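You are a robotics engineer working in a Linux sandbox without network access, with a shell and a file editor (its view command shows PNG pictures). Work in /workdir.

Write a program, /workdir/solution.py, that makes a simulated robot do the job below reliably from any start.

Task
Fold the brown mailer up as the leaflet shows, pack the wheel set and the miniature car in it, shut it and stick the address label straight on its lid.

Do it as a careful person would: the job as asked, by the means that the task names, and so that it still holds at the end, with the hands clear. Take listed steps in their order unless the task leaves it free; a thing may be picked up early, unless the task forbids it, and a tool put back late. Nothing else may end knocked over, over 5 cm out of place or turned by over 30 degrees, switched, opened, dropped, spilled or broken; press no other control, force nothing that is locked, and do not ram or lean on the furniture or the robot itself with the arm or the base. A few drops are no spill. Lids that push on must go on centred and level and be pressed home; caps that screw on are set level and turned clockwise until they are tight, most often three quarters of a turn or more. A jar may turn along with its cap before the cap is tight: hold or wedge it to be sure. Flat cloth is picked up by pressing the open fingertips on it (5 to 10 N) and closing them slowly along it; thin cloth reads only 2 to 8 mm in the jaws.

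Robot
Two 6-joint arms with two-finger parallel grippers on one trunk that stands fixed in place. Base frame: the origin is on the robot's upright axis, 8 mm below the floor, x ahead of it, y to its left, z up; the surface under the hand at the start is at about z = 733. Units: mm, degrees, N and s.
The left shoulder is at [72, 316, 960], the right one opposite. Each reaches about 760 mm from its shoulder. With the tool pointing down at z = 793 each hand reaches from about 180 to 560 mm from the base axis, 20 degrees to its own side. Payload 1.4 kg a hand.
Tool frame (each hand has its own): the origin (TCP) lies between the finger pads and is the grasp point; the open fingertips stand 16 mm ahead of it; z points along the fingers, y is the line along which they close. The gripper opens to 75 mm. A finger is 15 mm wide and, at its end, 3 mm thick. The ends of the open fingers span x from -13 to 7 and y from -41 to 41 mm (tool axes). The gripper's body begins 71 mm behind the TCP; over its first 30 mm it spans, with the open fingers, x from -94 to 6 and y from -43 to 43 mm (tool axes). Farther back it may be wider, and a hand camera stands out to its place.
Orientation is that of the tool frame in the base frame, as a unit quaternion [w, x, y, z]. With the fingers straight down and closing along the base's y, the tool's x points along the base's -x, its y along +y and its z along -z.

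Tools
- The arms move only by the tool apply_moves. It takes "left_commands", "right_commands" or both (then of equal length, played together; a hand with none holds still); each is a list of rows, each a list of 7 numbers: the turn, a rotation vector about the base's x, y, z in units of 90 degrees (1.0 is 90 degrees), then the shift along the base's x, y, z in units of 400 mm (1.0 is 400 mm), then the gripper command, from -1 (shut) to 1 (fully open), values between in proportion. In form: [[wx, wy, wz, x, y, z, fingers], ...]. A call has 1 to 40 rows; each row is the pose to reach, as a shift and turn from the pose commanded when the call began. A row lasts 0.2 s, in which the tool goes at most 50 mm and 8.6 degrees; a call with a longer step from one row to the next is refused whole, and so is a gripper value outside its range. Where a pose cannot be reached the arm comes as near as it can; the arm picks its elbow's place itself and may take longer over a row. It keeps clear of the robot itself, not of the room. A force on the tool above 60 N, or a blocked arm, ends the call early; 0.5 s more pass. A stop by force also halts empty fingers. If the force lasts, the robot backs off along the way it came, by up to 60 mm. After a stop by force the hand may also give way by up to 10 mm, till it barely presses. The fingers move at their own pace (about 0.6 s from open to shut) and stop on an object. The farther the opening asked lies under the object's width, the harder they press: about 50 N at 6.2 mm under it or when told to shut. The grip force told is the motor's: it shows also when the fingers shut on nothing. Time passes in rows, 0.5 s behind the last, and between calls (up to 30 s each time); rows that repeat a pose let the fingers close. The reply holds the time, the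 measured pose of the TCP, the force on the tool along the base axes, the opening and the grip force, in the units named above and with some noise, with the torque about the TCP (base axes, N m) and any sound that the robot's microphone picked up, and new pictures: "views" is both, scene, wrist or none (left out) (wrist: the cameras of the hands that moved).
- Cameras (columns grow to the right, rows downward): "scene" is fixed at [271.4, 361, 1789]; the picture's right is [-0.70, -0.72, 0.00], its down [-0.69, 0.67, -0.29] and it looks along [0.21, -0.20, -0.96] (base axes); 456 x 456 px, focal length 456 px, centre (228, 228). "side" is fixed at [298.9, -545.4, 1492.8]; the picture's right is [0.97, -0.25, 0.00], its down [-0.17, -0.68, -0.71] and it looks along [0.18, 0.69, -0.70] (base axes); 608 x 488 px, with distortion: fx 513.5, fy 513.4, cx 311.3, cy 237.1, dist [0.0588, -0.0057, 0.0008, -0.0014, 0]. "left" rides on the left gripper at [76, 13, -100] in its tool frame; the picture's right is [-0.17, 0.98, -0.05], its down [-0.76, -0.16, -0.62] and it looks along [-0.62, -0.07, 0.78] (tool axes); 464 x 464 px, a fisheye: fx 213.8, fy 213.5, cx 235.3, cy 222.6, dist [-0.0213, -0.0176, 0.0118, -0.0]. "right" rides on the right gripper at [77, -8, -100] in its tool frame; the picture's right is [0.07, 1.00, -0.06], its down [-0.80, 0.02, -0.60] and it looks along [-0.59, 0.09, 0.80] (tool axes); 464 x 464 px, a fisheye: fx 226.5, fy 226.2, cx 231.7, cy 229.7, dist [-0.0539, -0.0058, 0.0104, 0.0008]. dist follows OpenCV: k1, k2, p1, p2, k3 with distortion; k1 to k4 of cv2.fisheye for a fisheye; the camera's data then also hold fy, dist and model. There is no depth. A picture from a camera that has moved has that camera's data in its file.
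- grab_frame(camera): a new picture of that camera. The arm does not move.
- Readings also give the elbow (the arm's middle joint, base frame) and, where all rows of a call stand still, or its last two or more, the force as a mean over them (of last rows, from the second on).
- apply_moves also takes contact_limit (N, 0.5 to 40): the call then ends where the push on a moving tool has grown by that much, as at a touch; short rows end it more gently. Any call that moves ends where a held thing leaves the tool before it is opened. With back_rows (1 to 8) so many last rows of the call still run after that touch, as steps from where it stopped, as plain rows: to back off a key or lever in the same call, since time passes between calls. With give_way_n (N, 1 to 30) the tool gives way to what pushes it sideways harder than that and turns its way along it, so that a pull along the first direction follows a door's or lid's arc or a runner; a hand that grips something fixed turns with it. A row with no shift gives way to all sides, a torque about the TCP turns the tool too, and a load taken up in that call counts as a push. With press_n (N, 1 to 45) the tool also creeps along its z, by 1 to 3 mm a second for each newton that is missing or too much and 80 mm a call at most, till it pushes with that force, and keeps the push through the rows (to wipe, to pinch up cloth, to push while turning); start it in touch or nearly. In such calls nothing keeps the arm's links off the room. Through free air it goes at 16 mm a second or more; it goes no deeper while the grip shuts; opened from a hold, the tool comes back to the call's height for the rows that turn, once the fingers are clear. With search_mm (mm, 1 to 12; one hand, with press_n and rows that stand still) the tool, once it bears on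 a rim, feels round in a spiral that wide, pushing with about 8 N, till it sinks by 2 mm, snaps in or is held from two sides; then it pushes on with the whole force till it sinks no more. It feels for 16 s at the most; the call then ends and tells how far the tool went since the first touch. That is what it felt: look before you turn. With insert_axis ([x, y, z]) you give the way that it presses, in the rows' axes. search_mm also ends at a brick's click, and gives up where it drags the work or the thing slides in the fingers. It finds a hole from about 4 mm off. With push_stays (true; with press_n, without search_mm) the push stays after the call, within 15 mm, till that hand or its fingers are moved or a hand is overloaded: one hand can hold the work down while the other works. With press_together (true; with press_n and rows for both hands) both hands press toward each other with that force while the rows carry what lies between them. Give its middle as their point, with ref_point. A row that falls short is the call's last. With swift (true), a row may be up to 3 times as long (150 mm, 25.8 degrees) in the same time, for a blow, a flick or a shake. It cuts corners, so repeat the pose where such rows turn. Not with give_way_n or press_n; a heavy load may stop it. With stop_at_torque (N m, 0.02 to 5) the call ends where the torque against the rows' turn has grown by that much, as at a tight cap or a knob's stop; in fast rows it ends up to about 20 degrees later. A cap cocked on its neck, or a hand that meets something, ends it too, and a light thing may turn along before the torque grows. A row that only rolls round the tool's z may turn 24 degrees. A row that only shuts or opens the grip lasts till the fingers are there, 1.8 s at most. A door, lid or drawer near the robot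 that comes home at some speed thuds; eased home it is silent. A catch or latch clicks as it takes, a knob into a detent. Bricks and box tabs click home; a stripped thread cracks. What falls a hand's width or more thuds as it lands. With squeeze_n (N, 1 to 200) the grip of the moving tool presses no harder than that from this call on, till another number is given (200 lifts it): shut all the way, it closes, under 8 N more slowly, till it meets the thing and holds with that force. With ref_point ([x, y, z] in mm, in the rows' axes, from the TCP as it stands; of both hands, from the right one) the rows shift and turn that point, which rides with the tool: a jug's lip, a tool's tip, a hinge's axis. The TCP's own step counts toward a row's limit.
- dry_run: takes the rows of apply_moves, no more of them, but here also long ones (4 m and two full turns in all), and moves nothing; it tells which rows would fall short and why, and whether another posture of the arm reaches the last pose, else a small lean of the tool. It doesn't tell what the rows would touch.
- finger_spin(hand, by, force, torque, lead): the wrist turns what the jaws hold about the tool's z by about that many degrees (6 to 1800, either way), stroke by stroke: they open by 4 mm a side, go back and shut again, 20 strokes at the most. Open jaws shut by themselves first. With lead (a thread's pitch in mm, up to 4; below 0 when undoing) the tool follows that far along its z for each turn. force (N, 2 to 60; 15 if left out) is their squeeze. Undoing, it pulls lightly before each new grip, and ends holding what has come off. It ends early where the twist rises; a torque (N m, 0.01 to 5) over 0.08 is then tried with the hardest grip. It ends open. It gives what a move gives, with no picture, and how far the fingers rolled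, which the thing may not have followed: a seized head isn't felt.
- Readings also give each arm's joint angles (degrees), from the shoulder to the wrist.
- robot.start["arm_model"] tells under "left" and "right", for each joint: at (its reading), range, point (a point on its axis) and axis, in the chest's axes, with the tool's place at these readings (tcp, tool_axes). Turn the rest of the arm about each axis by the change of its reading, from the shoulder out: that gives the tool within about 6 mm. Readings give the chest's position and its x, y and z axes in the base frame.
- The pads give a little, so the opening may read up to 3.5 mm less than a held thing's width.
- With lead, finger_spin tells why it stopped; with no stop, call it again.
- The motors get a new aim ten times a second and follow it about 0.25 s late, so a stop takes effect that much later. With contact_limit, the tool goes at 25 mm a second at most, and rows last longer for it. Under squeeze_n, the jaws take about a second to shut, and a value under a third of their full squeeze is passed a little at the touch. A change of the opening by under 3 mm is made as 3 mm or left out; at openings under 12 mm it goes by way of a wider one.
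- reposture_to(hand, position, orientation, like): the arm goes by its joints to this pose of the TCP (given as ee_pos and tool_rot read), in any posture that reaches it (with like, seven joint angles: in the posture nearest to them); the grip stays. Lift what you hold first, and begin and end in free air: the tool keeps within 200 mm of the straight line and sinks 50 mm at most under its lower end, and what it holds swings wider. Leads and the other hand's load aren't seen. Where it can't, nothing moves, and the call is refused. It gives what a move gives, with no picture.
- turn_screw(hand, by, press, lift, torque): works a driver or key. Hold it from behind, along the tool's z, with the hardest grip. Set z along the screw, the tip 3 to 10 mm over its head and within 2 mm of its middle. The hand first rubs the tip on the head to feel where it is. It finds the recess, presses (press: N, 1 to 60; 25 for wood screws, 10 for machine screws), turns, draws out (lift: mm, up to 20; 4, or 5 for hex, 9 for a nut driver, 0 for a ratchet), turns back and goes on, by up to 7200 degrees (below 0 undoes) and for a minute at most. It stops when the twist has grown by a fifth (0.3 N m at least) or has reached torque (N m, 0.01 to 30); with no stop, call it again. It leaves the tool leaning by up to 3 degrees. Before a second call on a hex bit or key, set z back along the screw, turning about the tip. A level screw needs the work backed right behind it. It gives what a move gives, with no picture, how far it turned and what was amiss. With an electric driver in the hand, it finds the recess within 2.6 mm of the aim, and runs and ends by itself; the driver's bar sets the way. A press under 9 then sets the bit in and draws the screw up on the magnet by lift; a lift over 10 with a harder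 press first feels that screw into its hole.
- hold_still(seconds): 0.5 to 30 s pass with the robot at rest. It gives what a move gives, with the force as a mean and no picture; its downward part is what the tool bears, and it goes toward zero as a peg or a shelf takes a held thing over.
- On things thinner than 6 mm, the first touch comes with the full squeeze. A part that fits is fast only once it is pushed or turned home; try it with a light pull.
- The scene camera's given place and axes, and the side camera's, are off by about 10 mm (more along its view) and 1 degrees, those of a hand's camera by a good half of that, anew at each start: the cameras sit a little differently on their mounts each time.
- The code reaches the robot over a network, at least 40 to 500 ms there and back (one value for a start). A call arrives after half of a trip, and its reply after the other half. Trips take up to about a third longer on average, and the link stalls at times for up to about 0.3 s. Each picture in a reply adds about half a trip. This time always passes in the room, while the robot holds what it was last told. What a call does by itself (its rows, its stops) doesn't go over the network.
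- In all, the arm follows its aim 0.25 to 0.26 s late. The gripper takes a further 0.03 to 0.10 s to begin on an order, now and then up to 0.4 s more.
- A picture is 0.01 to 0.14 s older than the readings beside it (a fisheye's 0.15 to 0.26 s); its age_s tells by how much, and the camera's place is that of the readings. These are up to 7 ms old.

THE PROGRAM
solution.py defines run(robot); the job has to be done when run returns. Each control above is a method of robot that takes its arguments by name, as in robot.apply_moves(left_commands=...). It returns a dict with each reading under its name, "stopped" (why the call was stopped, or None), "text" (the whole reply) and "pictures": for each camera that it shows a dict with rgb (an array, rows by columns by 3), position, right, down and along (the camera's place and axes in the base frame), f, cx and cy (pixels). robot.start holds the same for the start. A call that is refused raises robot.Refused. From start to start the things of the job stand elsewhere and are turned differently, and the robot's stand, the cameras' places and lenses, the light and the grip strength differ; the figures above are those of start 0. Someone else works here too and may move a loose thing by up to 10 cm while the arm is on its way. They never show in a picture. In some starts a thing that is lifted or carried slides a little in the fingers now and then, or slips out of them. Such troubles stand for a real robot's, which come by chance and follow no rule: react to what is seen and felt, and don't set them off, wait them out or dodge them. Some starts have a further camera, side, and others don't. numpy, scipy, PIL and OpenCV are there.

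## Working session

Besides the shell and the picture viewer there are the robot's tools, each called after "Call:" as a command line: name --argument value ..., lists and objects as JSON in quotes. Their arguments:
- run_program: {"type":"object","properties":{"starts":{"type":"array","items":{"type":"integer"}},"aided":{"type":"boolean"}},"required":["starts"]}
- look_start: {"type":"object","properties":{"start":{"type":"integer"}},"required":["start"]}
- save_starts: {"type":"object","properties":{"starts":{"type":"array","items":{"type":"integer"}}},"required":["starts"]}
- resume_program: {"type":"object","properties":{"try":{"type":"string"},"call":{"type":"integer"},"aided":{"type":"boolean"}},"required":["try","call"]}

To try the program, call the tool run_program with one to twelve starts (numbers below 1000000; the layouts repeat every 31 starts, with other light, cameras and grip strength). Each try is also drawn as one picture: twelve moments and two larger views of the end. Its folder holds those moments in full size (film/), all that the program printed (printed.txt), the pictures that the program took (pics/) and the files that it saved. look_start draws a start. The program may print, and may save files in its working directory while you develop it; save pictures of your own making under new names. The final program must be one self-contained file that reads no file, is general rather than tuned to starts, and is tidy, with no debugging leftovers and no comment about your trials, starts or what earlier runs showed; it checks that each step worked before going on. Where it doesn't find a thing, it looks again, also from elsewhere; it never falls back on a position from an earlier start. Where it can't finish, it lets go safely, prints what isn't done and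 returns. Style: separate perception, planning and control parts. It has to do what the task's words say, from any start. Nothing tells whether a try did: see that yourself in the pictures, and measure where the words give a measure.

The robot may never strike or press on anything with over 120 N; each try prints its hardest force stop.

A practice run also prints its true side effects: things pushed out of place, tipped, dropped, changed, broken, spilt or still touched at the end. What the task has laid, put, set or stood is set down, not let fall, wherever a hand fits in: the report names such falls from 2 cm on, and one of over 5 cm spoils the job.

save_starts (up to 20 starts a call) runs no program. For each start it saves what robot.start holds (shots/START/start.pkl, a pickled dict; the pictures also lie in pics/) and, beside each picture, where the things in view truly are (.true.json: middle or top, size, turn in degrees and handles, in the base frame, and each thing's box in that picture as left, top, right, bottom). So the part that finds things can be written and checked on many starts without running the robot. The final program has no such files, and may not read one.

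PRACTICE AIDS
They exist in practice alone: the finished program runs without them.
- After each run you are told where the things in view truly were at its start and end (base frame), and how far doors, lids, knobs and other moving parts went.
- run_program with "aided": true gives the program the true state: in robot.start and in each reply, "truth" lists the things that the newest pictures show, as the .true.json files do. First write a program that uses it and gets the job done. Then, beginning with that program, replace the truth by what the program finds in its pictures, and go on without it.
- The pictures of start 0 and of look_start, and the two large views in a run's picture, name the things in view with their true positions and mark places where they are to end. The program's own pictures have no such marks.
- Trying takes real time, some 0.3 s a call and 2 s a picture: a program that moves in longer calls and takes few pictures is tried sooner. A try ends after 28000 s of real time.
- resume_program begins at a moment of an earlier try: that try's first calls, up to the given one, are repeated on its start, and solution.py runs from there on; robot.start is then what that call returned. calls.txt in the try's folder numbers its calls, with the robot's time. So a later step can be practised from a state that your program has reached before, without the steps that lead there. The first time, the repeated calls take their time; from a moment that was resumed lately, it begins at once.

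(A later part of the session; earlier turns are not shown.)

```bash
cd /workdir && cat src/50_*.py src/52_*.py
```

```text
# =====================================================================================================
# Planning: poses and paths of the fingertips
# =====================================================================================================

FAST, BRISK, SLOW, CREEP = 200.0, 100.0, 45.0, 20.0
FULL_SQUEEZE = 200


class Step:
    """A waypoint: pose of the fingertips, opening (None keeps it), and a force to exert with a point of the hand."""

    def __init__(self, pose, grip=None, push=(0, 0, 0), contact=(0, 0, 0)):
        self.pose, self.grip, self.push, self.contact = pose, grip, vec(*push), vec(*contact)

    def toward(self, other, share):
        return Step(self.pose.toward(other.pose, share), self.grip + share * (other.grip - self.grip),
                    self.push + share * (other.push - self.push), self.contact + share * (other.contact - self.contact))

    def within(self, frame):
        return Step(frame @ self.pose, self.grip, frame.R @ self.push, self.contact)


class Move:
    """Steps or poses for one hand in one go, then `rest` rows at rest.

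    With `snap` the new opening is asked for at once; with `firm` the push is raised where the fingers stay behind;
    after each of the first `steered` steps the aim is corrected by how far they are off their path.
    """

    def __init__(self, hand, steps, speed=SLOW, rest=0, snap=False, firm=False, steered=0, **options):
        self.hand, self.steps = hand, [step if isinstance(step, Step) else Step(step) for step in steps]
        self.firm, self.steered, self.options = firm, steered, dict(options, speed=speed, rest=rest, snap=snap)


def pointing(tip, camera, lean=(0, 0)):
    """Fingers down at a point, the camera on the given side, the hand leaning by so many degrees along x and y."""
    side = unit((camera[0], camera[1], 0))
    return Pose(tip, turn(np.cross(Z, (lean[0], lean[1], 0))) @ np.array([side, np.cross(side, Z), -Z]).T)


def viewing(arm, target, distance, camera, lean):
    """A pose from which the camera sees the target past the fingers; a stretched arm is avoided, as its readings are less true."""
    def ease(pose):
        return min(arm.reserves(pose).min(), JOINT_RESERVE + 1), min(arm.true_joints(pose)[2], 2 * STRETCHED_ELBOW)

    homeward = unit((arm_foot(arm.hand) - target)[:2])
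    poses = []
    for extra in sorted(range(-44, 50, 4), key=abs):
        pose = pointing(target, unit(camera[:2]) + max(extra, 0) / 80 * homeward, vec(*lean[:2]) + extra * homeward)
        back = distance + 1.5 * max(extra, 0)
        poses.append(Pose(pose @ (0.25 * back - 47, 0, -back), pose.R))
    return max(poses, key=ease)


def resting(hand, table_height):
    return pointing((230, 500 * SIDE[hand], table_height + 250), (-1, -0.5 * SIDE[hand]))


FIRST_VIEWS = ((0, 25, 0), (75, 15, 15), (60, -10, 35), (0, 10, 40), (-80, 5, 25), (-70, 35, 0), (-10, 10, -12))
WORKING_VIEWS = ((0, 0, 0), (80, 20, 15), (75, -15, 15), (70, 0, 48), (0, 0, 45), (10, 32, 40), (-90, 0, 25), (-80, 45, 0),
                 (0, 45, 0), (0, 20, -15))


def calibration_views(arm, blank, views, distance):
    """Views of the blank; each is given as the camera's turn inward and the lean toward the robot and outward."""
    side, target = SIDE[arm.hand], blank.pose @ (0, 55, 0)
    axes = turn((bearing(target - arm_foot(arm.hand)) + 38 * side) * Z)
    return [viewing(arm, target, distance, axes @ (-cos(roll), -side * sin(roll), 0), axes @ (-back, side * out, 0))
            for roll, back, out in views]


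# =====================================================================================================
# Planning: the folds, as moves in the mailer's frame
#
# The long walls are folded with the lid toward the left arm, all the rest with the lid away from the robot.
# A crease keeps about two thirds of a bend that is held for some seconds, so each panel is taken far past its place.
# =====================================================================================================

CROSSWISE, FACING = 0.0, -90.0
NEAR_END, NEAR_SIDE = (-1, 0), (0, -1)
DWELL = 25
OVER_LID = pointing(Z, X, (-10, 0)).R


def spring(stiffness, angle, radius):
    """Force with which a panel pushes back, that far from its crease."""
    return stiffness * np.radians(np.clip(angle, 0, 0.42 * max(angle, 0) + 7)) / radius


def beside_long_wall(hand):
    return Move(hand, [Step(pointing((-30, 250 * SIDE[hand], 170), NEAR_END, (-10, 20 * SIDE[hand])), 0)], FAST)


def beside_end(hand, distance=230):
    return Move(hand, [Step(pointing((distance * END[hand], -40, 150), NEAR_SIDE, (15 * END[hand], -15)), 0)], FAST)


def hold_down(hand, spot, camera, lean, force, grip=0, height=40, level=0.0):
    tip = pointing((*spot, level), camera, lean)
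    tip.p[2] += CARD / 2 + np.abs(tip.R[2, :2]) @ (7, grip / 2 + 2.4)
    return [Move(hand, [Step(tip.shifted(height * Z), grip)], FAST), Move(hand, [tip.shifted(8 * Z)], BRISK),
            Move(hand, [tip, Step(tip, grip, -force * Z)], rest=1)]


def prise(hand, panel, attempt=0):
    """One finger holds the card down just inside a crease; the other takes the panel by its edge and rolls it up.

    The roll is brisk, since the edge creeps off the fingertip; the squeeze that suits depends on the friction.
    """
    first_roll, squeeze = ((-0.3, 20), (-1, 28), (0.5, 11))[attempt % 3]
    end = END[hand]
    crease, outward, width, camera, lean, last_roll = {
        'flap': (FLAP_HINGE * Y, Y, FLAP_EDGE - FLAP_HINGE, NEAR_END, (-10, 0), 40),
        'front': (vec(-45, -HALF_DEPTH, 0), -Y, 63.1, NEAR_END, (-14, 0), 40),
        'inner': (end * TOP_HINGE * X, end * X, INNER_EDGE - TOP_HINGE, NEAR_SIDE, (0, -22), 37.5)}[panel]
    span, wide = min(width + 11, OPEN), min(width + 18, OPEN)

    def at(roll, grip, down=0.0, inward=0.0, out=0.0, up=0.0):
        rolled = turn(np.cross(outward, Z) * (roll - 2.3))
        axes = rolled @ pointing(Z, camera, lean).R
        tip = crease + (out + width - span) * outward + (CARD / 2 + up + 7 * abs(axes[2, 0])) * Z + rolled @ outward * span / 2
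        inner_finger = -axes.T @ rolled @ outward * span / 2
        return Step(Pose(tip, axes), grip, -inward * outward - down * Z, (down > 4) * inner_finger)

    return [Move(hand, [at(-4, span, out=7, up=90)], FAST), Move(hand, [at(-4, span, out=7, up=20)], BRISK),
            Move(hand, [at(-4, span, out=7, up=5), at(-4, span, 2, out=7, up=5)], rest=1),
            Move(hand, [at(-4, span, 1.5, 3 if panel == 'inner' else 1.5, up=5)], CREEP, rest=1),
            Move(hand, [at(first_roll - 1, span, 3, 2), at(first_roll, span, 42, 3)], rest=1),
            Move(hand, [at(first_roll, 0, 42)], rest=2, snap=True, squeeze_n=10),
            Move(hand, [at(roll, 0, 42) for roll in np.linspace(5.8, last_roll, 6)], BRISK, squeeze_n=squeeze),
            Move(hand, [at(roll, 0, 30) for roll in (34, 24, 15)], squeeze_n=10),
            Move(hand, [at(15, wide, 10), at(15, wide, 5, out=3)], rest=2, snap=True, squeeze_n=FULL_SQUEEZE),
            Move(hand, [at(15, wide, out=3, up=5), at(15, wide, out=10, up=15), at(5, wide, out=10, up=90)], BRISK)]


def on_long_wall(outward, u, angle, radius, lean, push=1.0):
    """Shut fingers against the outside of the back or front wall."""
    along, inward = vec(0, outward * cos(angle), sin(angle)), vec(0, -outward * sin(angle), cos(angle))
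    tip = vec(u, outward * HALF_DEPTH, 0) + radius * along - inward * (0, 4, 3)
    return Step(pointing(tip, NEAR_END, (0, outward * lean)), 0, push * spring(170, angle, radius) * inward)


def overfold(hand, u, sweep, effort):
    outward, first_lean, lean = SIDE[hand], sweep[0][2], sweep[-1][2]
    pressed = Step(on_long_wall(outward, u, 151, 47, lean - 5).pose, 0, effort * vec(0, -7 * outward, -16))
    back = [on_long_wall(outward, u, angle, 47, np.interp(angle, [60, 145], [first_lean, lean]), 0) for angle in (145, 130, 110, 90, sweep[0][0] - 5)]
    return [Move(hand, [on_long_wall(outward, u, *place) for place in sweep], firm=True), Move(hand, [pressed], rest=DWELL), Move(hand, back)]


def take_flap():
    def under(angle, grip, lean, radius=42):
        finger = vec(-30, FLAP_HINGE + radius * cos(angle), radius * sin(angle))
        return Step(pointing(finger + vec(0, -cos(lean), sin(lean)) * max(grip - CARD, 0) / 2, NEAR_END, (0, lean)), grip)

    outside = under(5, 36, 45, 70)
    return [Move(LEFT, [Step(outside.pose.shifted(40 * Z), 36)], FAST),
            Move(LEFT, [outside, under(7, 36, 45), under(25, 28, 48), under(38, 22, 52)]), Move(LEFT, [under(38, 0, 52)], rest=2)]


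def swing_lid():
    """Raises the back wall by the flap, with lid and wall drawn taut, so that only the wall's own crease bends."""
    def at(angle, taut=1.0):
        along, lean = vec(0, cos(angle), sin(angle)), np.interp(angle, [0, 40, 130], [52, 50, 10]) if taut else 10
        tip = vec(-30, HALF_DEPTH, 0) + 166 * along + 42 * vec(0, sin(lean), cos(lean))
        return Step(pointing(tip, NEAR_END, (0, lean)), 0, taut * (6 * along + spring(170, angle, 120) * np.cross(X, along)))

    last = at(80, 0).pose
    return [Move(LEFT, [at(angle) for angle in range(0, 141, 10)], BRISK, rest=DWELL),
            Move(LEFT, [at(angle, 0) for angle in range(130, 79, -10)], BRISK), Move(LEFT, [Step(last, 50)], rest=2),
            Move(LEFT, [last.shifted(60 * Z), last.shifted((0, 130, 50))], BRISK)]


def set_back_wall(effort):
    sweep = ((60, 47, 55, 0), (75, 46, 52, 0.1), (90, 46, 42, 0.4), (103, 46, 37, 0.7), (116, 46, 33), (128, 46, 30), (140, 46, 25))
    return [Move(LEFT, [on_long_wall(1, -20, 40, 130, 45, 0), on_long_wall(1, -20, 45, 75, 55, 0)], FAST),
            *overfold(LEFT, -20, sweep, effort), beside_long_wall(LEFT)]


def set_front_wall(effort):
    """The wall is raised at its near end, where the leaning hand has room, and bent over beyond the hand that holds the floor."""
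    outside = [pointing((-70, -HALF_DEPTH - out, w), NEAR_END, (0, -45)) for out, w in ((78, 40), (73, 4), (58, 4))]
    up = [on_long_wall(-1, -70, *place) for place in ((20, 54, 55), (35, 50, 60), (50, 48, 55), (62, 48, 48), (74, 49, 43))]
    sweep = ((78, 50, 42, 0.5), (90, 51, 40), (103, 51, 40), (116, 50, 40), (128, 48, 40), (140, 46, 40))
    return [Move(RIGHT, [Step(outside[0], 0)], FAST), Move(RIGHT, outside[1:] + up[:3]), Move(RIGHT, up[3:], firm=True),
            Move(RIGHT, [on_long_wall(-1, u, 74, 50, 42, 0.4) for u in (-70, 42)]),
            *overfold(RIGHT, 42, sweep, effort), beside_long_wall(RIGHT)]


def grip_front_wall(hand, u=45, w=36, lean=25, force=10):
    """The hand comes in from the front, leaning out of the way of a flap that overhangs the box."""
    end = END[hand]

    def at(aside, v, up, forward):
        return pointing((end * (u + aside), v, w + up), (end, 0), (end * lean, forward))

    tip = at(0, -HALF_DEPTH, 0, 2)
    return [Move(hand, [Step(at(60, -100, 70, -20), 40), at(5, -62, 48, -22)], FAST), Move(hand, [at(0, -50, 2, -18), tip], BRISK),
            Move(hand, [Step(tip, 0)], rest=3, squeeze_n=FULL_SQUEEZE), Move(hand, [Step(tip, 0, -force * Z)])]


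def grip_end_wall(hand):
    tip = pointing((85 * END[hand], -5, 35), NEAR_SIDE, (0, -25))
    return [Move(hand, [Step(tip.shifted((0, -15, 55)), 36)], FAST), Move(hand, [tip], BRISK),
            Move(hand, [Step(tip, 0)], rest=3, squeeze_n=25), Move(hand, [Step(tip, 0, -12 * Z)])]


def fold_ear(hand, wall):
    end, outward = END[hand], {'front': -1, 'back': 1}[wall]
    leans = {'front': ((15, 15, 15, 15), (-30, -17, -10, 5)), 'back': ((30, 25, 20, 10), (5, -12, -20, -30))}[wall]

    def at(angle, radius=38, push=1.0, up=0.0):
        behind = vec(end * sin(angle), outward * cos(angle), 0)
        tip = vec(end * (EAR_HINGE + radius * cos(angle)), outward * (55 - radius * sin(angle)), 16 + up)
        lean = [np.interp(angle, [0, 60, 90, 150], values) for values in leans] * vec(end, 1)
        return Step(pointing(tip + behind * (CARD / 2 + np.abs(behind) @ (7, 2.4, 0)), (-end, -0.27), lean), 0,
                    -push * spring(57, angle, radius) * behind)

    return [Move(hand, [at(0, 100, up=85), at(-50, 70, up=70)], FAST), Move(hand, [at(-50, 50)], BRISK),
            Move(hand, [at(angle) for angle in range(-45, 91, 15)]), Move(hand, [at(angle) for angle in range(105, 166, 15)], rest=DWELL),
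            Move(hand, [at(angle, push=0) for angle in range(150, 89, -15)]), Move(hand, [at(90, push=0, up=65)], BRISK)]


def draw_walls_in(hand):
    """Folding the ears has eased the long walls outward; the fingers draw them back by the tops of the ears."""
    def at(angle, force=0.0, up=0.0):
        v, w = HALF_DEPTH + 64.5 * cos(angle + 35.5), 64.5 * sin(angle + 35.5) + 5 + up
        return Step(pointing((64 * END[hand], 0, w), (-END[hand], 0), (44 * END[hand], 0)), min(OPEN, 2 * v - 2), -force * Z)

    return [Move(hand, [Step(pointing((130 * END[hand], -20, 110), (-END[hand], 0), (35 * END[hand], 0)), 60), at(79, up=25)], FAST),
            Move(hand, [at(79), at(79, 8)], rest=2), Move(hand, [at(84, 8), at(88, 8)], CREEP, rest=3),
            Move(hand, [at(92, 8), at(96, 8)], CREEP, rest=3), Move(hand, [at(96), at(96, up=45)])]


def on_end_wall(hand, out, w, lean, span=0.0, push=(0, 0), tilt=1.0):
    """One finger so far outside an end of the floor and so high, the other one a span farther out."""
    end = END[hand]
    leaning = turn(end * lean * Y)
    axes = leaning @ pointing(Z, NEAR_SIDE, (0, -20 - 27 * tilt)).R
    tip = vec(end * (HALF_LENGTH + out), 38 * tilt - 8, w) + leaning @ (end * span / 2, 0, 0)
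    return Step(Pose(tip, axes), span, (end * push[0], 0, push[1]))


def astride_end_wall(hand, span=0.0, force=0.0, lean=0.0, up=0.0):
    """The fingers on both sides of the doubled wall, lightly against it or a span apart, and the palm on its top."""
    width = max(span, 9.7)
    step = on_end_wall(hand, 2 - width * cos(lean), 20 + up + width * sin(lean), lean, width)
    return Step(step.pose, max(span, 8.2), -force * Z, contact=-74 * Z)


def roll_end_wall(hand, lying):
    """Raises the outer wall, from flat or from half up, and leads the inner wall down over the ears."""
    def between(inner, outer, push=(0, 0)):
        across = vec(*outer) - inner
        return on_end_wall(hand, *inner, -bearing(across), min(OPEN, np.hypot(*across)), push)

    under = [on_end_wall(hand, *place, tilt=0) for place in ((145, 45, 30), (140, 4, 30), (124, 4, 30), (114, 12, 37), (106, 24, 46))]
    up = [on_end_wall(hand, out, w, lean, 0, (-w / 150, out / 150), tilt)
          for out, w, lean, tilt in ((96, 44, 53, 0.1), (78, 68, 60, 0.3), (50, 90, 62, 0.7), (12, 103, 60, 1))]
    over = []
    for angle in range(15, 106, 15):
        out, w, radius = (np.interp(angle, [0, 90, 135], values) for values in ((4, 2, -2), (68, 66, 68), (40, 36, 39)))
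        outer = np.interp(angle, [15, 45, 135], [25, 8, 4]), np.interp(angle, [15, 90, 135], [50, 30, 15])
        over.append(between((out - radius * sin(angle), w + radius * cos(angle)), outer, (-2 * cos(angle), -2 * sin(angle))))
    over += [between((-34, 48), (3, 20), (1, -2)), between((-28, 38), (3, 18), (2, -3))]
    over += [astride_end_wall(hand, span, 3, lean) for span, lean in ((34, 30), (30, 20), (28, 10), (28, 0))]
    path = under + up + over if lying else [between((50, 90), (80, 22)), between((0, 98), (30, 30))] + over[2:]
    return [Move(hand, path[:1], FAST), Move(hand, path[1:], rest=2)]


def square_end_wall(hand):
    """The palm bends the top strip square; a slanting strip wedges on the ears."""
    apart = astride_end_wall(hand, 28, 3)
    return [Move(hand, [apart], rest=2, squeeze_n=FULL_SQUEEZE), Move(hand, [astride_end_wall(hand, 28, 26)], rest=DWELL),
            Move(hand, [apart], rest=1)]


def squeeze_end_wall(hand):
    return [Move(hand, [astride_end_wall(hand, force=3)], rest=5, snap=True, squeeze_n=10)]


def ease_end_wall(hand, up):
    """The tabs jam on the floor unless the fingers draw the inner wall up a little as they squeeze it."""
    return [Move(hand, [astride_end_wall(hand, up=up)], rest=3, squeeze_n=min(50, 8 + 4 * up))]


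def loosen_on_end_wall(hand):
    return [Move(hand, [astride_end_wall(hand, span, 3)], rest=3, snap=True, squeeze_n=FULL_SQUEEZE) for span in (12.5, 0)]


def press_end_wall(hand, force):
    """The palm presses the wall down, so that its tabs enter the floor; the fingers only guide it, and at last let it slide."""
    light, hard, free = astride_end_wall(hand, 0, 10), astride_end_wall(hand, 0, force), astride_end_wall(hand, 12.5, force)
    path = [light] * 3 + [light.toward(hard, 0.7)] * 4 + [hard] * 8 + [free] * 6 + [astride_end_wall(hand, 12.5, 10)]
    return [Move(hand, path, rest=2, brief=True)]


def leave_end_wall(hand):
    free = [pointing((u * END[hand], v, w), NEAR_SIDE, (0, -25)) for u, v, w in ((80, -10, 40), (85, -25, 95))]
    return [Move(hand, [astride_end_wall(hand, 40)], rest=2), Move(hand, free, BRISK)]


def flap_hinge(lid):
    return vec(0, HALF_DEPTH, HEIGHT) + (FLAP_HINGE - LID_HINGE) * vec(0, -sin(lid), cos(lid))


def on_flap(turned, lid, grip=0.0, out=0.0):
    """The left hand, from the end of the box, on the flap that is turned forward from upright."""
    return Step(Pose(flap_hinge(lid), turn(turned * X)) @ pointing((-35 - out, 0, 32 + 0.7 * out), X, (-55, 0)), grip)


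def crease_flap(lid, flap):
    """Leaves the lid upright. The flap is bent no more than needed, since its spring holds the lid shut."""
    bend = np.linspace((lid + flap, lid), (86, -38), 9)
    return [Move(LEFT, [on_flap(lid + flap, lid, 50, out=100)], FAST), Move(LEFT, [on_flap(lid + flap, lid, 50)], BRISK),
            Move(LEFT, [on_flap(lid + flap, lid)], rest=3), Move(LEFT, [on_flap(*angles) for angles in bend], BRISK, rest=DWELL),
            Move(LEFT, [on_flap(80, lid) for lid in (-20, -5, 8)], BRISK), Move(LEFT, [on_flap(78, -2), on_flap(78, -2, 50)], rest=2),
            Move(LEFT, [on_flap(78, -2, 50, out=110)], BRISK), Move(LEFT, [on_flap(5, 0, OPEN, out=130)], FAST)]


def raise_lid(start, flap):
    """Shut fingers lead the half open lid back by the edge of its flap."""
    def at(lid, ahead=0.0, up=0.0):
        edge = flap_hinge(lid) + (FLAP_EDGE - FLAP_HINGE) * vec(0, -sin(lid + flap), cos(lid + flap))
        return Step(pointing(edge + (-15, 3 - ahead, up - 24), X, (-10, -15)), 0)

    return [Move(LEFT, [at(start, 30, 70)], FAST), Move(LEFT, [at(start, 30)], BRISK),
            Move(LEFT, [at(lid) for lid in np.linspace(start, -30, 8)], rest=DWELL), Move(LEFT, [at(5, 30), at(5, 30, 50)])]


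def crease_wing(hand):
    """One finger sweeps the wing round to the lid, at first well ahead since the box gives way; then the other backs the lid."""
    end = END[hand]

    def at(angle, push=1.0, out=0.0, radius=41):
        u, v = WING_HINGE + radius * cos(angle) + 4 * sin(angle) + out, HALF_DEPTH - radius * sin(angle) + 4 * cos(angle)
        span = OPEN if angle < 90 else min(OPEN, np.interp(angle, [90, 110], [75, 56]) - v)
        force = push * (spring(110, angle, radius) + np.interp(angle, [0, 15, 60, 105], [0, 5, 5, 0]))
        return Step(pointing((end * u, v + span / 2, 123 + 0.6 * out), (-end, 0), (55 * end, 0)), span,
                    (-end * force * sin(angle), -force * max(cos(angle), 0), 0))

    return [Move(hand, [at(-20, out=60)], FAST), Move(hand, [at(-20)], BRISK), Move(hand, [at(angle) for angle in range(0, 91, 15)]),
            Move(hand, [at(angle) for angle in (*range(100, 161, 10), 165)], rest=DWELL),
            Move(hand, [at(angle, 0) for angle in range(150, 89, -15)]), Move(hand, [at(90, 0, out=90)], BRISK)]


def on_lid(lid):
    """A point on the outside of the lid, and its normal."""
    normal = vec(0, cos(lid), sin(lid))
    return flap_hinge(lid) + 45 * vec(0, sin(lid), -cos(lid)) + CARD / 2 * normal - 15 * X, normal


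def tuck_flap_in(start, flap_at_rest, bent=119):
    """Astride the flap's crease the left hand lowers the lid, bending the flap just as far as it takes to pass the front wall."""
    def astride(lid, flap, radius, slack=0.0, down=2.8, up=0.0):
        (behind, normal), along = on_lid(lid), vec(0, -sin(lid + flap), cos(lid + flap))
        on_the_flap = flap_hinge(lid) + radius * along - CARD / 2 * np.cross(X, along) - 15 * X
        leaning = turn(max(-12, bearing((behind - on_the_flap)[1:])) * X)
        span = min(OPEN, (behind - on_the_flap) @ normal / (leaning[:, 1] @ normal) + slack)
        return Step(Pose(on_the_flap + leaning[:, 1] * span / 2 + up * Z, leaning @ OVER_LID), span,
                    down * np.cross(normal, X) - np.interp(lid, [12, 22, 64], [0, 2.4, 4]) * normal)

    above, touching = (astride(start, np.clip(flap_at_rest, 50, 75), 42, 20, 0, up) for up in (30, 0))
    return [Move(LEFT, [Step(pointing((-170, -20, 230), X, (-30, 0)), OPEN), above], FAST),
            Move(LEFT, [touching, astride(start + 3, 85, 42, 18, 1.5), astride(8, 100, 42, 10, 2.3)]),
            Move(LEFT, [astride(*place) for place in ((18, 104, 42, 2), (27, bent - 3, 42), (36, bent, 42), (45, bent, 42),
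                                                      (55, bent + 3, 41), (64, bent + 1, 37), (72, 108, 27, 3, 2))], steered=4)]


def over_lid(lid, lean, force, span=OPEN):
    (point, normal), leaning = on_lid(lid), turn(lean * X)
    return Step(Pose(point - leaning[:, 1] * span / 2, leaning @ OVER_LID), span, -force * normal)


def press_lid():
    return [Move(LEFT, [over_lid(77, 9, 5, 54), over_lid(80, 2, 6, 62), over_lid(82, 3, 6.5)], rest=2),
            Move(LEFT, [over_lid(85, 5, 7), over_lid(90, 10, 8)], CREEP, rest=3), Move(LEFT, [over_lid(90, 10, 20)], rest=DWELL)]


def leave_lid():
    return [Move(LEFT, [over_lid(90, 10, 0), over_lid(80, 10, 0)], CREEP), Move(LEFT, [over_lid(80, 10, 0).pose.shifted(80 * Z)], BRISK)]


HOLD_FOR_LID = hold_down(RIGHT, (10, -20), NEAR_END, (0, -52), 35)
HOLD_FOR_BACK_WALL = hold_down(RIGHT, (-10, -46), NEAR_END, (0, -54), 25, height=12)
HOLD_FOR_FRONT_WALL = [Move(LEFT, [pointing((-50, v, w), NEAR_END, (-10, 0)) for v, w in ((130, 270), (-15, 265), (-15, 100))], FAST),
                       *hold_down(LEFT, (-50, 14), NEAR_END, (-12, -2), 45, height=50)]
HOLD_BY_FLAT_END = {hand: hold_down(hand, (131 * END[hand], -12), NEAR_SIDE, (0, -22), 30, grip=26, height=80) for hand in HANDS}
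HOLD_FOR_ROLLING = hold_down(RIGHT, (40, -15), NEAR_SIDE, (9, -24), 20, height=80)
HOLD_BY_RIGHT_RIM = hold_down(RIGHT, (83, -25), NEAR_SIDE, (64, 0), 17, level=HEIGHT - CARD)
LEAVE_RIGHT_RIM = [Move(RIGHT, [HOLD_BY_RIGHT_RIM[-1].steps[0].pose.shifted(shift) for shift in ((0, 0, 0), (10, 0, 14), (35, 0, 35))])]
HOLD_BY_LEFT_WALL = grip_end_wall(LEFT)
HOLD_BY_FRONT_WALL = {hand: grip_front_wall(hand) for hand in HANDS}
GRIP_FOR_TURNING = grip_front_wall(LEFT, u=30, w=32, lean=14, force=1)
```

```bash
cd /workdir && cat src/60_*.py; sed -n 1,230p src/70_*.py
```

```text
# =====================================================================================================
# Control
# =====================================================================================================

ROW_TIME, MAX_ROWS, ROW_LIMITS = 0.2, 40, vec(49, 8.2)


class Hand:
    """One arm: what it was told and what it reads. Poses are those of the point between the fingertips."""

    def __init__(self, name, reply):
        self.name = name
        self.errors = ArmErrors(name)
        self.heading, self.torque = np.zeros(6), np.zeros(6)
        self.read(reply)
        self.halt(Step(self.reading, min(self.width, OPEN)))
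        self.in_doubt = False

    def read(self, reply):
        w, x, y, z = reply[self.name + '_tool_rot']
        self.reading = Pose(reply[self.name + '_ee_pos'], Rotation.from_quat([x, y, z, w]).as_matrix())
        self.q = arm_joints(self.name, self.reading.p, self.reading.R)
        self.width, self.squeeze = reply[self.name + '_grip_width'], reply[self.name + '_grasp_force']
        self.force = np.array(reply[self.name + '_contact_force'])

    def halt(self, command):
        """A path has ended early, at this command; the next one begins where the fingers are."""
        self.command, self.step, self.torque, self.in_doubt = command.pose, command, np.zeros(6), True
        self.recalibrate(self.errors)

    def recalibrate(self, errors):
        self.errors = errors
        self.step = Step(self.tip, self.step.grip)
        self.aimed_q = self.errors.true_joints(self.aim)

    @property
    def aim(self):
        return self.step.pose

    @property
    def loaded_q(self):
        return self.q - JOINT_GIVE * self.torque

    @property
    def tip(self):
        return self.errors.true_tcp(self.loaded_q, self.heading) @ Pose(TCP_TO_TIP)

    def halfway(self, start, goal):
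        """The middle of a wide turn, on the side on which the wrist can make it."""
        step = start.toward(goal, 0.5)
        q = sum(self.errors.true_joints(self.errors.within_reach(end.pose)) for end in (start, goal)) / 2
        return Step(Pose(step.pose.p, arm_chain(self.name, q)[0].R), step.grip)

    def command_for(self, step, brief=False):
        """The TCP pose to ask for: each joint is led by its friction and by the torque that the push needs.

        The push is eased where the motors would be overtaxed or the pose that is asked for would lie in the robot's body.
        """
        q = self.errors.true_joints(self.errors.within_reach(step.pose))
        self.heading, self.aimed_q = np.clip(self.heading + (q - self.aimed_q) / 0.4, -1, 1), q
        torque = push_torques(self.name, q, step.pose @ step.contact, step.push)
        q = q - self.errors.joint_errors(gravity_torques(self.name, q), self.heading) + JOINT_FRICTION * self.heading
        for share in np.linspace(1, 0, 21) / max(np.max(np.abs(torque) / (BRIEF_STRENGTH if brief else LASTING_STRENGTH)), 1):
            self.step, self.torque = step, share * torque
            self.command = arm_chain(self.name, q + self.torque * (JOINT_GIVE + 1 / JOINT_STIFFNESS))[0]
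            bearable = brief or np.linalg.norm(self.command.p - step.pose @ -TCP_TO_TIP) < LASTING_LEAD
            if not torque.any() or (bearable and reserves(self.name, self.command.p, self.command.R)[-1] > 0.6):
                break
        return Step(self.command, step.grip)


class Arms:
    """Plays fingertip paths on one or both arms."""

    def __init__(self, robot):
        self.robot, self.sounds = robot, ''
        self.hands = {name: Hand(name, robot.start) for name in HANDS}

    def __getitem__(self, name):
        return self.hands[name]

    def move(self, paths, speed=BRISK, rest=0, snap=False, brief=False, **options):
        """paths: for each hand a list of steps or poses; the lists are played in step."""
        for name in paths if snap else ():
            last = self[name].step
            self[name].step = Step(last.pose, paths[name][0].grip, last.push, last.contact)
        origin = {name: Step(hand.command, hand.step.grip) for name, hand in self.hands.items()}
        try:
            goals = [{name: self[name].command_for(steps[name], brief) for name in paths} for steps in self.sample(paths, speed, rest)]
            return self.follow(origin, goals, **options)
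        except (self.robot.Refused, Mishap) as error:
            for name, hand in self.hands.items():
                hand.halt(origin[name])
            raise Mishap(str(error))

    def push_through(self, name, steps):
        """Creases differ in stiffness, so the push is matched to how far the fingers stay behind or run ahead."""
        extra = 0.0
        for step in steps:
            for _ in range(3):
                if 'short by' in self.move({name: [Step(step.pose, step.grip, step.push + extra * unit(step.push))]}, SLOW)['text']:
                    break
                lag = (step.pose.p - self[name].tip.p) @ unit(step.push)
                extra = np.clip(extra + 0.2 * lag, -1, 9)
                if lag < 5:
                    break

    def steer_through(self, name, steps, checked):
        lead = np.zeros(3)
        for stretch in [[step] for step in steps[:checked]] + [steps[checked:]]:
            self.move({name: [Step(step.pose.shifted(lead), step.grip, step.push) for step in stretch]}, BRISK)
            lead = np.clip(lead + 0.8 * (stretch[-1].pose.p - self[name].tip.p), -15, 15)

    def follow(self, origin, goals, views=None, carrying=False, **options):
        """Plays commands call by call and keeps `origin` at the last one that the robot took.

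        The path goes on after a row that falls a little short, and after card has slipped through the fingers.
        """
        setbacks = 0
        while goals:
            goals = self.within_limits(origin, goals)
            pictures = {'views': views} if views and len(goals) <= MAX_ROWS else {}
            reply = self.robot.apply_moves(**self.rows(origin, goals[:MAX_ROWS]), **options, **pictures)
            self.take(reply)
            stopped, short = reply['stopped'], re.search(r'(\w+) hand out of reach.*short by ([\d.]+)', reply['text'])
            early = re.search(r'row (\d+)', stopped or short[0]) if stopped or short else None
            done = min(int(early[1]) if early else MAX_ROWS, len(goals))
            before = ([dict(origin)] + goals)[done - 1]
            origin.update(goals[done - 1])
            goals = [{**origin, **goal} for goal in goals[done - 1:]] if stopped else goals[done:]
            setbacks += bool(early)
            if stopped:
                origin.update({name: Step(self[name].reading, step.grip) for name, step in origin.items()})
                if carrying or 'left the tool' not in stopped or setbacks > 12:
                    raise Mishap(stopped)
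            elif short:
                name, missing = short[1], float(short[2])
                origin[name] = origin[name].toward(before[name], missing / max(origin[name].pose.gap(before[name].pose)[0], missing, 1))
                self[name].in_doubt = True
                if missing > 20 or setbacks > 12:
                    raise Mishap(short[0])
        return reply

    def can_reach(self, name, pose):
        """Whether a hand gets there past the robot's body and the other arm."""
        hand = copy(self[name])
        origin = {name: Step(hand.command, hand.step.grip)}
        with suppress(self.robot.Refused, Mishap):
            return 'short by' not in self.robot.dry_run(**self.rows(origin, [{name: hand.command_for(Step(pose, 0))}]))['text']
        return False

    @staticmethod
    def within_limits(origin, goals):
        rows = [origin]
        for goal in goals:
            last = rows[-1]
            count = 1 + int(max(max(np.divide(last[name].pose.gap(goal[name].pose), ROW_LIMITS)) for name in goal))
            rows += [{name: last[name].toward(goal[name], k / count) for name in goal} for k in range(1, count + 1)]
        return rows[1:]

    def sample(self, paths, speed, rest):
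        now = {name: self[name].step for name in paths}
        rows = []
        for index in range(max(map(len, paths.values()))):
            goal = dict(now)
            for name, path in paths.items():
                if index < len(path):
                    step = path[index] if isinstance(path[index], Step) else Step(path[index])
                    goal[name] = Step(step.pose, now[name].grip if step.grip is None else step.grip, step.push, step.contact)
            if max(now[name].pose.gap(goal[name].pose)[1] for name in paths) > 100:
                halfway = {name: self[name].halfway(now[name], goal[name]) for name in paths}
                rows += self.stretch(now, halfway, speed)
                now = halfway
            rows += self.stretch(now, goal, speed)
            now = goal
        return rows + rows[-1:] * rest

    @staticmethod
    def stretch(start, goal, speed):
        limits = (speed * ROW_TIME, min(7.0, speed * ROW_TIME * 0.6), 5.0)
        sizes = [(*start[name].pose.gap(goal[name].pose), np.linalg.norm(goal[name].push - start[name].push)) for name in goal]
        count = max(1, int(np.ceil(np.divide(sizes, limits).max() - 1e-6)))
        return [{name: start[name].toward(goal[name], k / count) for name in goal} for k in range(1, count + 1)]

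    @staticmethod
    def rows(origin, commands):
        def row(start, step):
            return np.r_[turn_vector(step.pose.R @ start.R.T) / 90, (step.pose.p - start.p) / 400,
                         np.clip(2 * step.grip / OPEN - 1, -1, 1)].tolist()

        return {name + '_commands': [row(origin[name].pose, steps[name]) for steps in commands] for name in commands[0]}

    def take(self, reply):
        self.sounds += ''.join(re.findall('heard.*', reply['text']))
        for hand in self.hands.values():
            hand.read(reply)
            hand.in_doubt |= bool(reply['stopped'])

    def settle(self, name):
        """After a stop the commanded pose is known only roughly; in free air it can be set anew."""
        hand = self[name]
        if hand.in_doubt:
            x, y, z, w = Rotation.from_matrix(hand.command.R).as_quat()
            with suppress(self.robot.Refused):
                reply = self.robot.reposture_to(hand=name, position=hand.command.p.tolist(), orientation=[w, x, y, z])
                hand.in_doubt = False
                self.take(reply)


# =====================================================================================================
# The job: looking and moving
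# =====================================================================================================

class Worker:
    """Knows the arms and what has been seen so far; looks at things and plays moves."""

    def __init__(self, robot):
        self.robot, self.arms = robot, Arms(robot)
        self.calibration, self.palettes = Calibration(), {}
        self.mailer, self.table, self.goods = None, None, {}
        self.hold, self.pinch = None, None

    @property
    def table_height(self):
        return self.mailer.pose.p[2] if self.mailer else USUAL_TABLE_HEIGHT

    def play(self, moves, frame=None):
        for move in moves:
            steps = [step.within(frame or self.mailer.pose) for step in move.steps]
            if move.firm:
                self.arms.push_through(move.hand, steps)
            elif move.steered:
                self.arms.steer_through(move.hand, steps, move.steered)
            else:
                self.arms.move({move.hand: steps}, **move.options)
            if self.arms[move.hand].tip.gap(self.arms[move.hand].aim)[0] > (40 if move.steps[-1].push.any() else 25):
                raise Mishap('the %s hand did not get to its place' % move.hand)

    def retire(self, *hands):
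        self.arms.move({hand: [Step(resting(hand, self.table_height), 0)] for hand in hands}, FAST)

    def let_go(self, hand, height=95, grip=None):
        """Eases off, opens to the given width and rises to that height over the table."""
        pose = self.arms[hand].aim
        self.arms.move({hand: [pose, Step(pose, grip)]}, SLOW, rest=2 if grip else 0, squeeze_n=FULL_SQUEEZE)
        if pose.p[2] < self.table_height + height:
            self.arms.move({hand: [Pose((*pose.p[:2], self.table_height + height), pose.R)]}, BRISK)

    def take_hold(self, moves):
        """Holds the mailer in this way, unless it is held so already."""
        if self.hold is not moves:
            self.release_hold()
            self.play(moves)
            self.hold = moves

    def release_hold(self, height=95):
        """The hand opens, as shut fingers may cling to the card; one that grips leaves the way it came, one that presses rises."""
        hold, self.hold = self.hold, None
        if hold and any('squeeze_n' in move.options for move in hold):
            hand, way_in = hold[0].hand, hold[0].steps + hold[1].steps
            self.let_go(hand, 0, way_in[0].grip)
            self.play([Move(hand, way_in[::-1], BRISK)], self.arms[hand].aim @ way_in[-1].pose.inverse())
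        elif hold:
            self.let_go(hold[0].hand, height, max(hold[0].steps[0].grip or 0, 12))
        if hold and height > 90:
            self.arms.settle(hold[0].hand)

    @staticmethod
    def tries(complaint, count=3):
        yield from range(count)
        raise Failure(complaint)

    @contextmanager
    def guarded(self):
        """After a mishap both hands come clear, so that the step can be looked at and tried again."""
        try:
            yield
        except Mishap as mishap:
            print('Backing off:', mishap)
            self.come_clear()

    def come_clear(self):
        """Both hands stop pushing where they are, open, rise (over the lid, if they are near it) and retire."""
        holder = self.hold[0].hand if self.hold else RIGHT
        with suppress(Mishap):
            self.arms.move({hand: [self.arms[hand].tip] for hand in HANDS}, SLOW)
        for least_height in (120, 120, 0):
            for hand in (OTHER[holder], holder):
                with suppress(Mishap):
                    if hand == holder:
                        self.release_hold(0)
                with suppress(Mishap):
                    self.rise_clear(hand)
                with suppress(Mishap):
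                    if self.arms[hand].tip.p[2] > self.table_height + least_height:
                        self.retire(hand)
                        self.arms.settle(hand)
            if all(self.arms[hand].tip.gap(resting(hand, self.table_height))[0] < 30 for hand in HANDS):
                return

    def rise_clear(self, hand):
        near_lid = self.mailer and self.mailer.angles.get('back', 0) > 30 and self.mailer.pose.gap(self.arms[hand].tip)[0] < 280
        has_label = hand == RIGHT and self.pinch
        self.let_go(hand, 250 if near_lid else 130, None if has_label else min(OPEN, self.arms[hand].width + 25))

    def look(self, views):
        """Takes the hands to these poses and gives their pictures."""
        if any(self.arms[hand].in_doubt for hand in views):
            self.arms.move({hand: [pose] for hand, pose in views.items()}, FAST)
            for hand in views:
                self.arms.settle(hand)
        reply = self.arms.move({hand: [Step(pose, 0)] for hand, pose in views.items()}, FAST, rest=4, views='wrist')
        return [self.picture(hand, reply) for hand in views]

    def picture(self, hand, reply=None):
        if not reply or hand not in reply['pictures']:
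            reply = self.robot.grab_frame(camera=hand)
        return Picture(reply['pictures'][hand], self.arms[hand])

    def look_down_at(self, hand, target, distance, lean=15):
        homeward = unit((arm_foot(hand) - target)[:2])
        return self.look({hand: viewing(self.arms[hand].errors, target, distance, homeward, -lean * homeward)})[0]

    def inspect(self, hands, target, expected=None, spread=25):
        """Measures the mailer anew; the panels in `expected` have been bent to about these angles."""
        expected = expected or {}
        before = {name: int(self.mailer.angles.get(name, 0)) for name in expected}
        ranges = {name: (min(before[name], angle - spread), max(before[name], angle + spread)) for name, angle in expected.items()}
        leans = ((-18, 28), (4, 46)) if expected else ((-15, 28),)
        guess, fits = self.mailer.folded(expected), []
        for attempt in self.tries('the mailer could not be made out', 4):
            pictures = []
            for ahead, aside in leans:
                pictures += self.look({hand: viewing(self.arms[hand].errors, guess.pose @ target, 210 + 20 * attempt, -X,
                                                     (ahead - 6 * attempt, (aside - 4 * attempt) * SIDE[hand])) for hand in hands})
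            fits.append(self.fit(pictures, guess, ranges))
            best = max(fits, key=lambda fit: fit.agreement)
            if best.good and (best.agreement > 0.62 - 0.06 * attempt or not guess.angles):
                self.mailer = best.mailer
                return self.mailer.angles
            guess = Mailer(best.mailer.pose, guess.angles)

    def fit(self, pictures, expected, ranges):
        return MailerFit(pictures, self.palettes, self.table, expected, ranges)

    def sight_blank(self, picture):
        """A sighting of the flat blank, near where it is thought to be or else anywhere; None if it doesn't show."""
        for search in (False, True) if picture.hand in self.palettes else (True,):
            blank = search_blank(picture, self.table_height) if search else self.mailer
            palette = self.palettes.get(picture.hand) or Palette(picture, blank)
            sighting = Sighting(picture, palette, blank)
            if sighting.good:
                self.palettes[picture.hand], self.mailer = palette, blank
                return sighting
        return None

    def find_blank(self):
        for hand, x, y in ((RIGHT, 440, 20), (LEFT, 460, 180), (RIGHT, 420, -160), (LEFT, 560, 60)):
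            self.retire(OTHER[hand])
            if self.sight_blank(self.look_down_at(hand, vec(x, y, self.table_height), 300)):
                return
        raise Failure('the flat mailer was not found')

    def calibrate(self, views, distance):
        """Looks at the flat blank from many sides; this tells the errors of the arms and where it lies."""
        for _ in self.tries('the pictures of the flat mailer do not agree'):
            pictures, sightings = [], []
            for hand in (RIGHT, LEFT):
                self.retire(OTHER[hand])
                for view in calibration_views(self.arms[hand].errors, self.mailer, views, distance):
                    with self.guarded():
                        pictures += self.look({hand: view})
                        sightings.append(self.sight_blank(pictures[-1]))
            shift = self.calibration.add(self.mailer.pose, [sighting for sighting in sightings if sighting])
            if shift:
                break
            self.find_blank()
        self.mailer = Mailer(self.calibration.places[-1])
        for hand in HANDS:
            self.arms[hand].recalibrate(self.calibration.errors[hand])
        for picture in pictures:
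            picture.pose = picture.posture.camera_pose(self.calibration.errors[picture.hand])
        for thing in [self.table, self.table.feeder, *self.goods.values()] if self.table else ():
            thing.pose = shift @ thing.pose
        return pictures

    def locate_feeder(self, near):
        for attempt in self.tries('the label feeder was not found', 4):
            spot = near + ((0, 0, 0), (0, 0, 0), (80, -120, 0), (-60, -150, 0))[attempt]
            picture = self.look_down_at(RIGHT, spot + FEEDER_SIZE[2] * Z, 200 if attempt else 170)
            feeder, score = search_feeder([picture], self.palettes, spot, 260)
            if score > 0.45:
                return feeder

    def locate_label(self):
        """The label on the feeder, or None."""
        for distance in (90, 120, 150):
            if not self.pinch:
                self.table.feeder = self.locate_feeder(self.table.feeder.pose.p)
            guess = self.table.feeder.pose @ Pose(LABEL_ON_FEEDER)
            label, share = fit_label(self.look_down_at(RIGHT, guess.p, distance, 0), guess)
            if share > 0.5:
                return label
        return None

    def sight_label(self, expected):
        """The label against its place on the lid, or None; seen from over the middle, a bend doesn't seem a skew."""
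        for view in islice((view for view in LABEL_VIEWS if self.arms.can_reach(LEFT, self.mailer.pose @ view)), 3):
            picture, = self.look({LEFT: self.mailer.pose @ view})
            fit = self.fit([picture], self.mailer, {})
            place = (fit.mailer if fit.good else self.mailer).pose @ LABEL_PLACE
            label, share = fit_label(picture, place @ expected)
            if share > 0.45:
                return place.inverse() @ label
        return None

    def locate_good(self, name):
        """Looks closely at where a good was last seen, and round the left of the table if it isn't there."""
        spots = [self.table.pose @ spot for spot in ((130, -150, 0), (360, -150, 0), (130, -400, 0), (360, -400, 0), (40, -250, 0), (200, -600, 0))]
        spots = ([self.goods[name].pose.p] if name in self.goods else []) + spots
        for _ in self.tries('the %s was not found' % name, len(spots)):
            spot = spots.pop(0)
            height = 280 if np.linalg.norm(spot - self.mailer.pose.p) < 240 and self.mailer.angles else 170
            good = find_good(name, self.look_down_at(LEFT, spot, height), self.palettes[LEFT], self.table, spot, 250)
            if good:
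                self.goods[name] = good
                if np.linalg.norm(good.pose.p - spot) < 60:
                    return good
                spots.insert(0, good.pose.p)


# =====================================================================================================
# The job: its steps
# =====================================================================================================

class Job(Worker):
    def __init__(self, robot):
```

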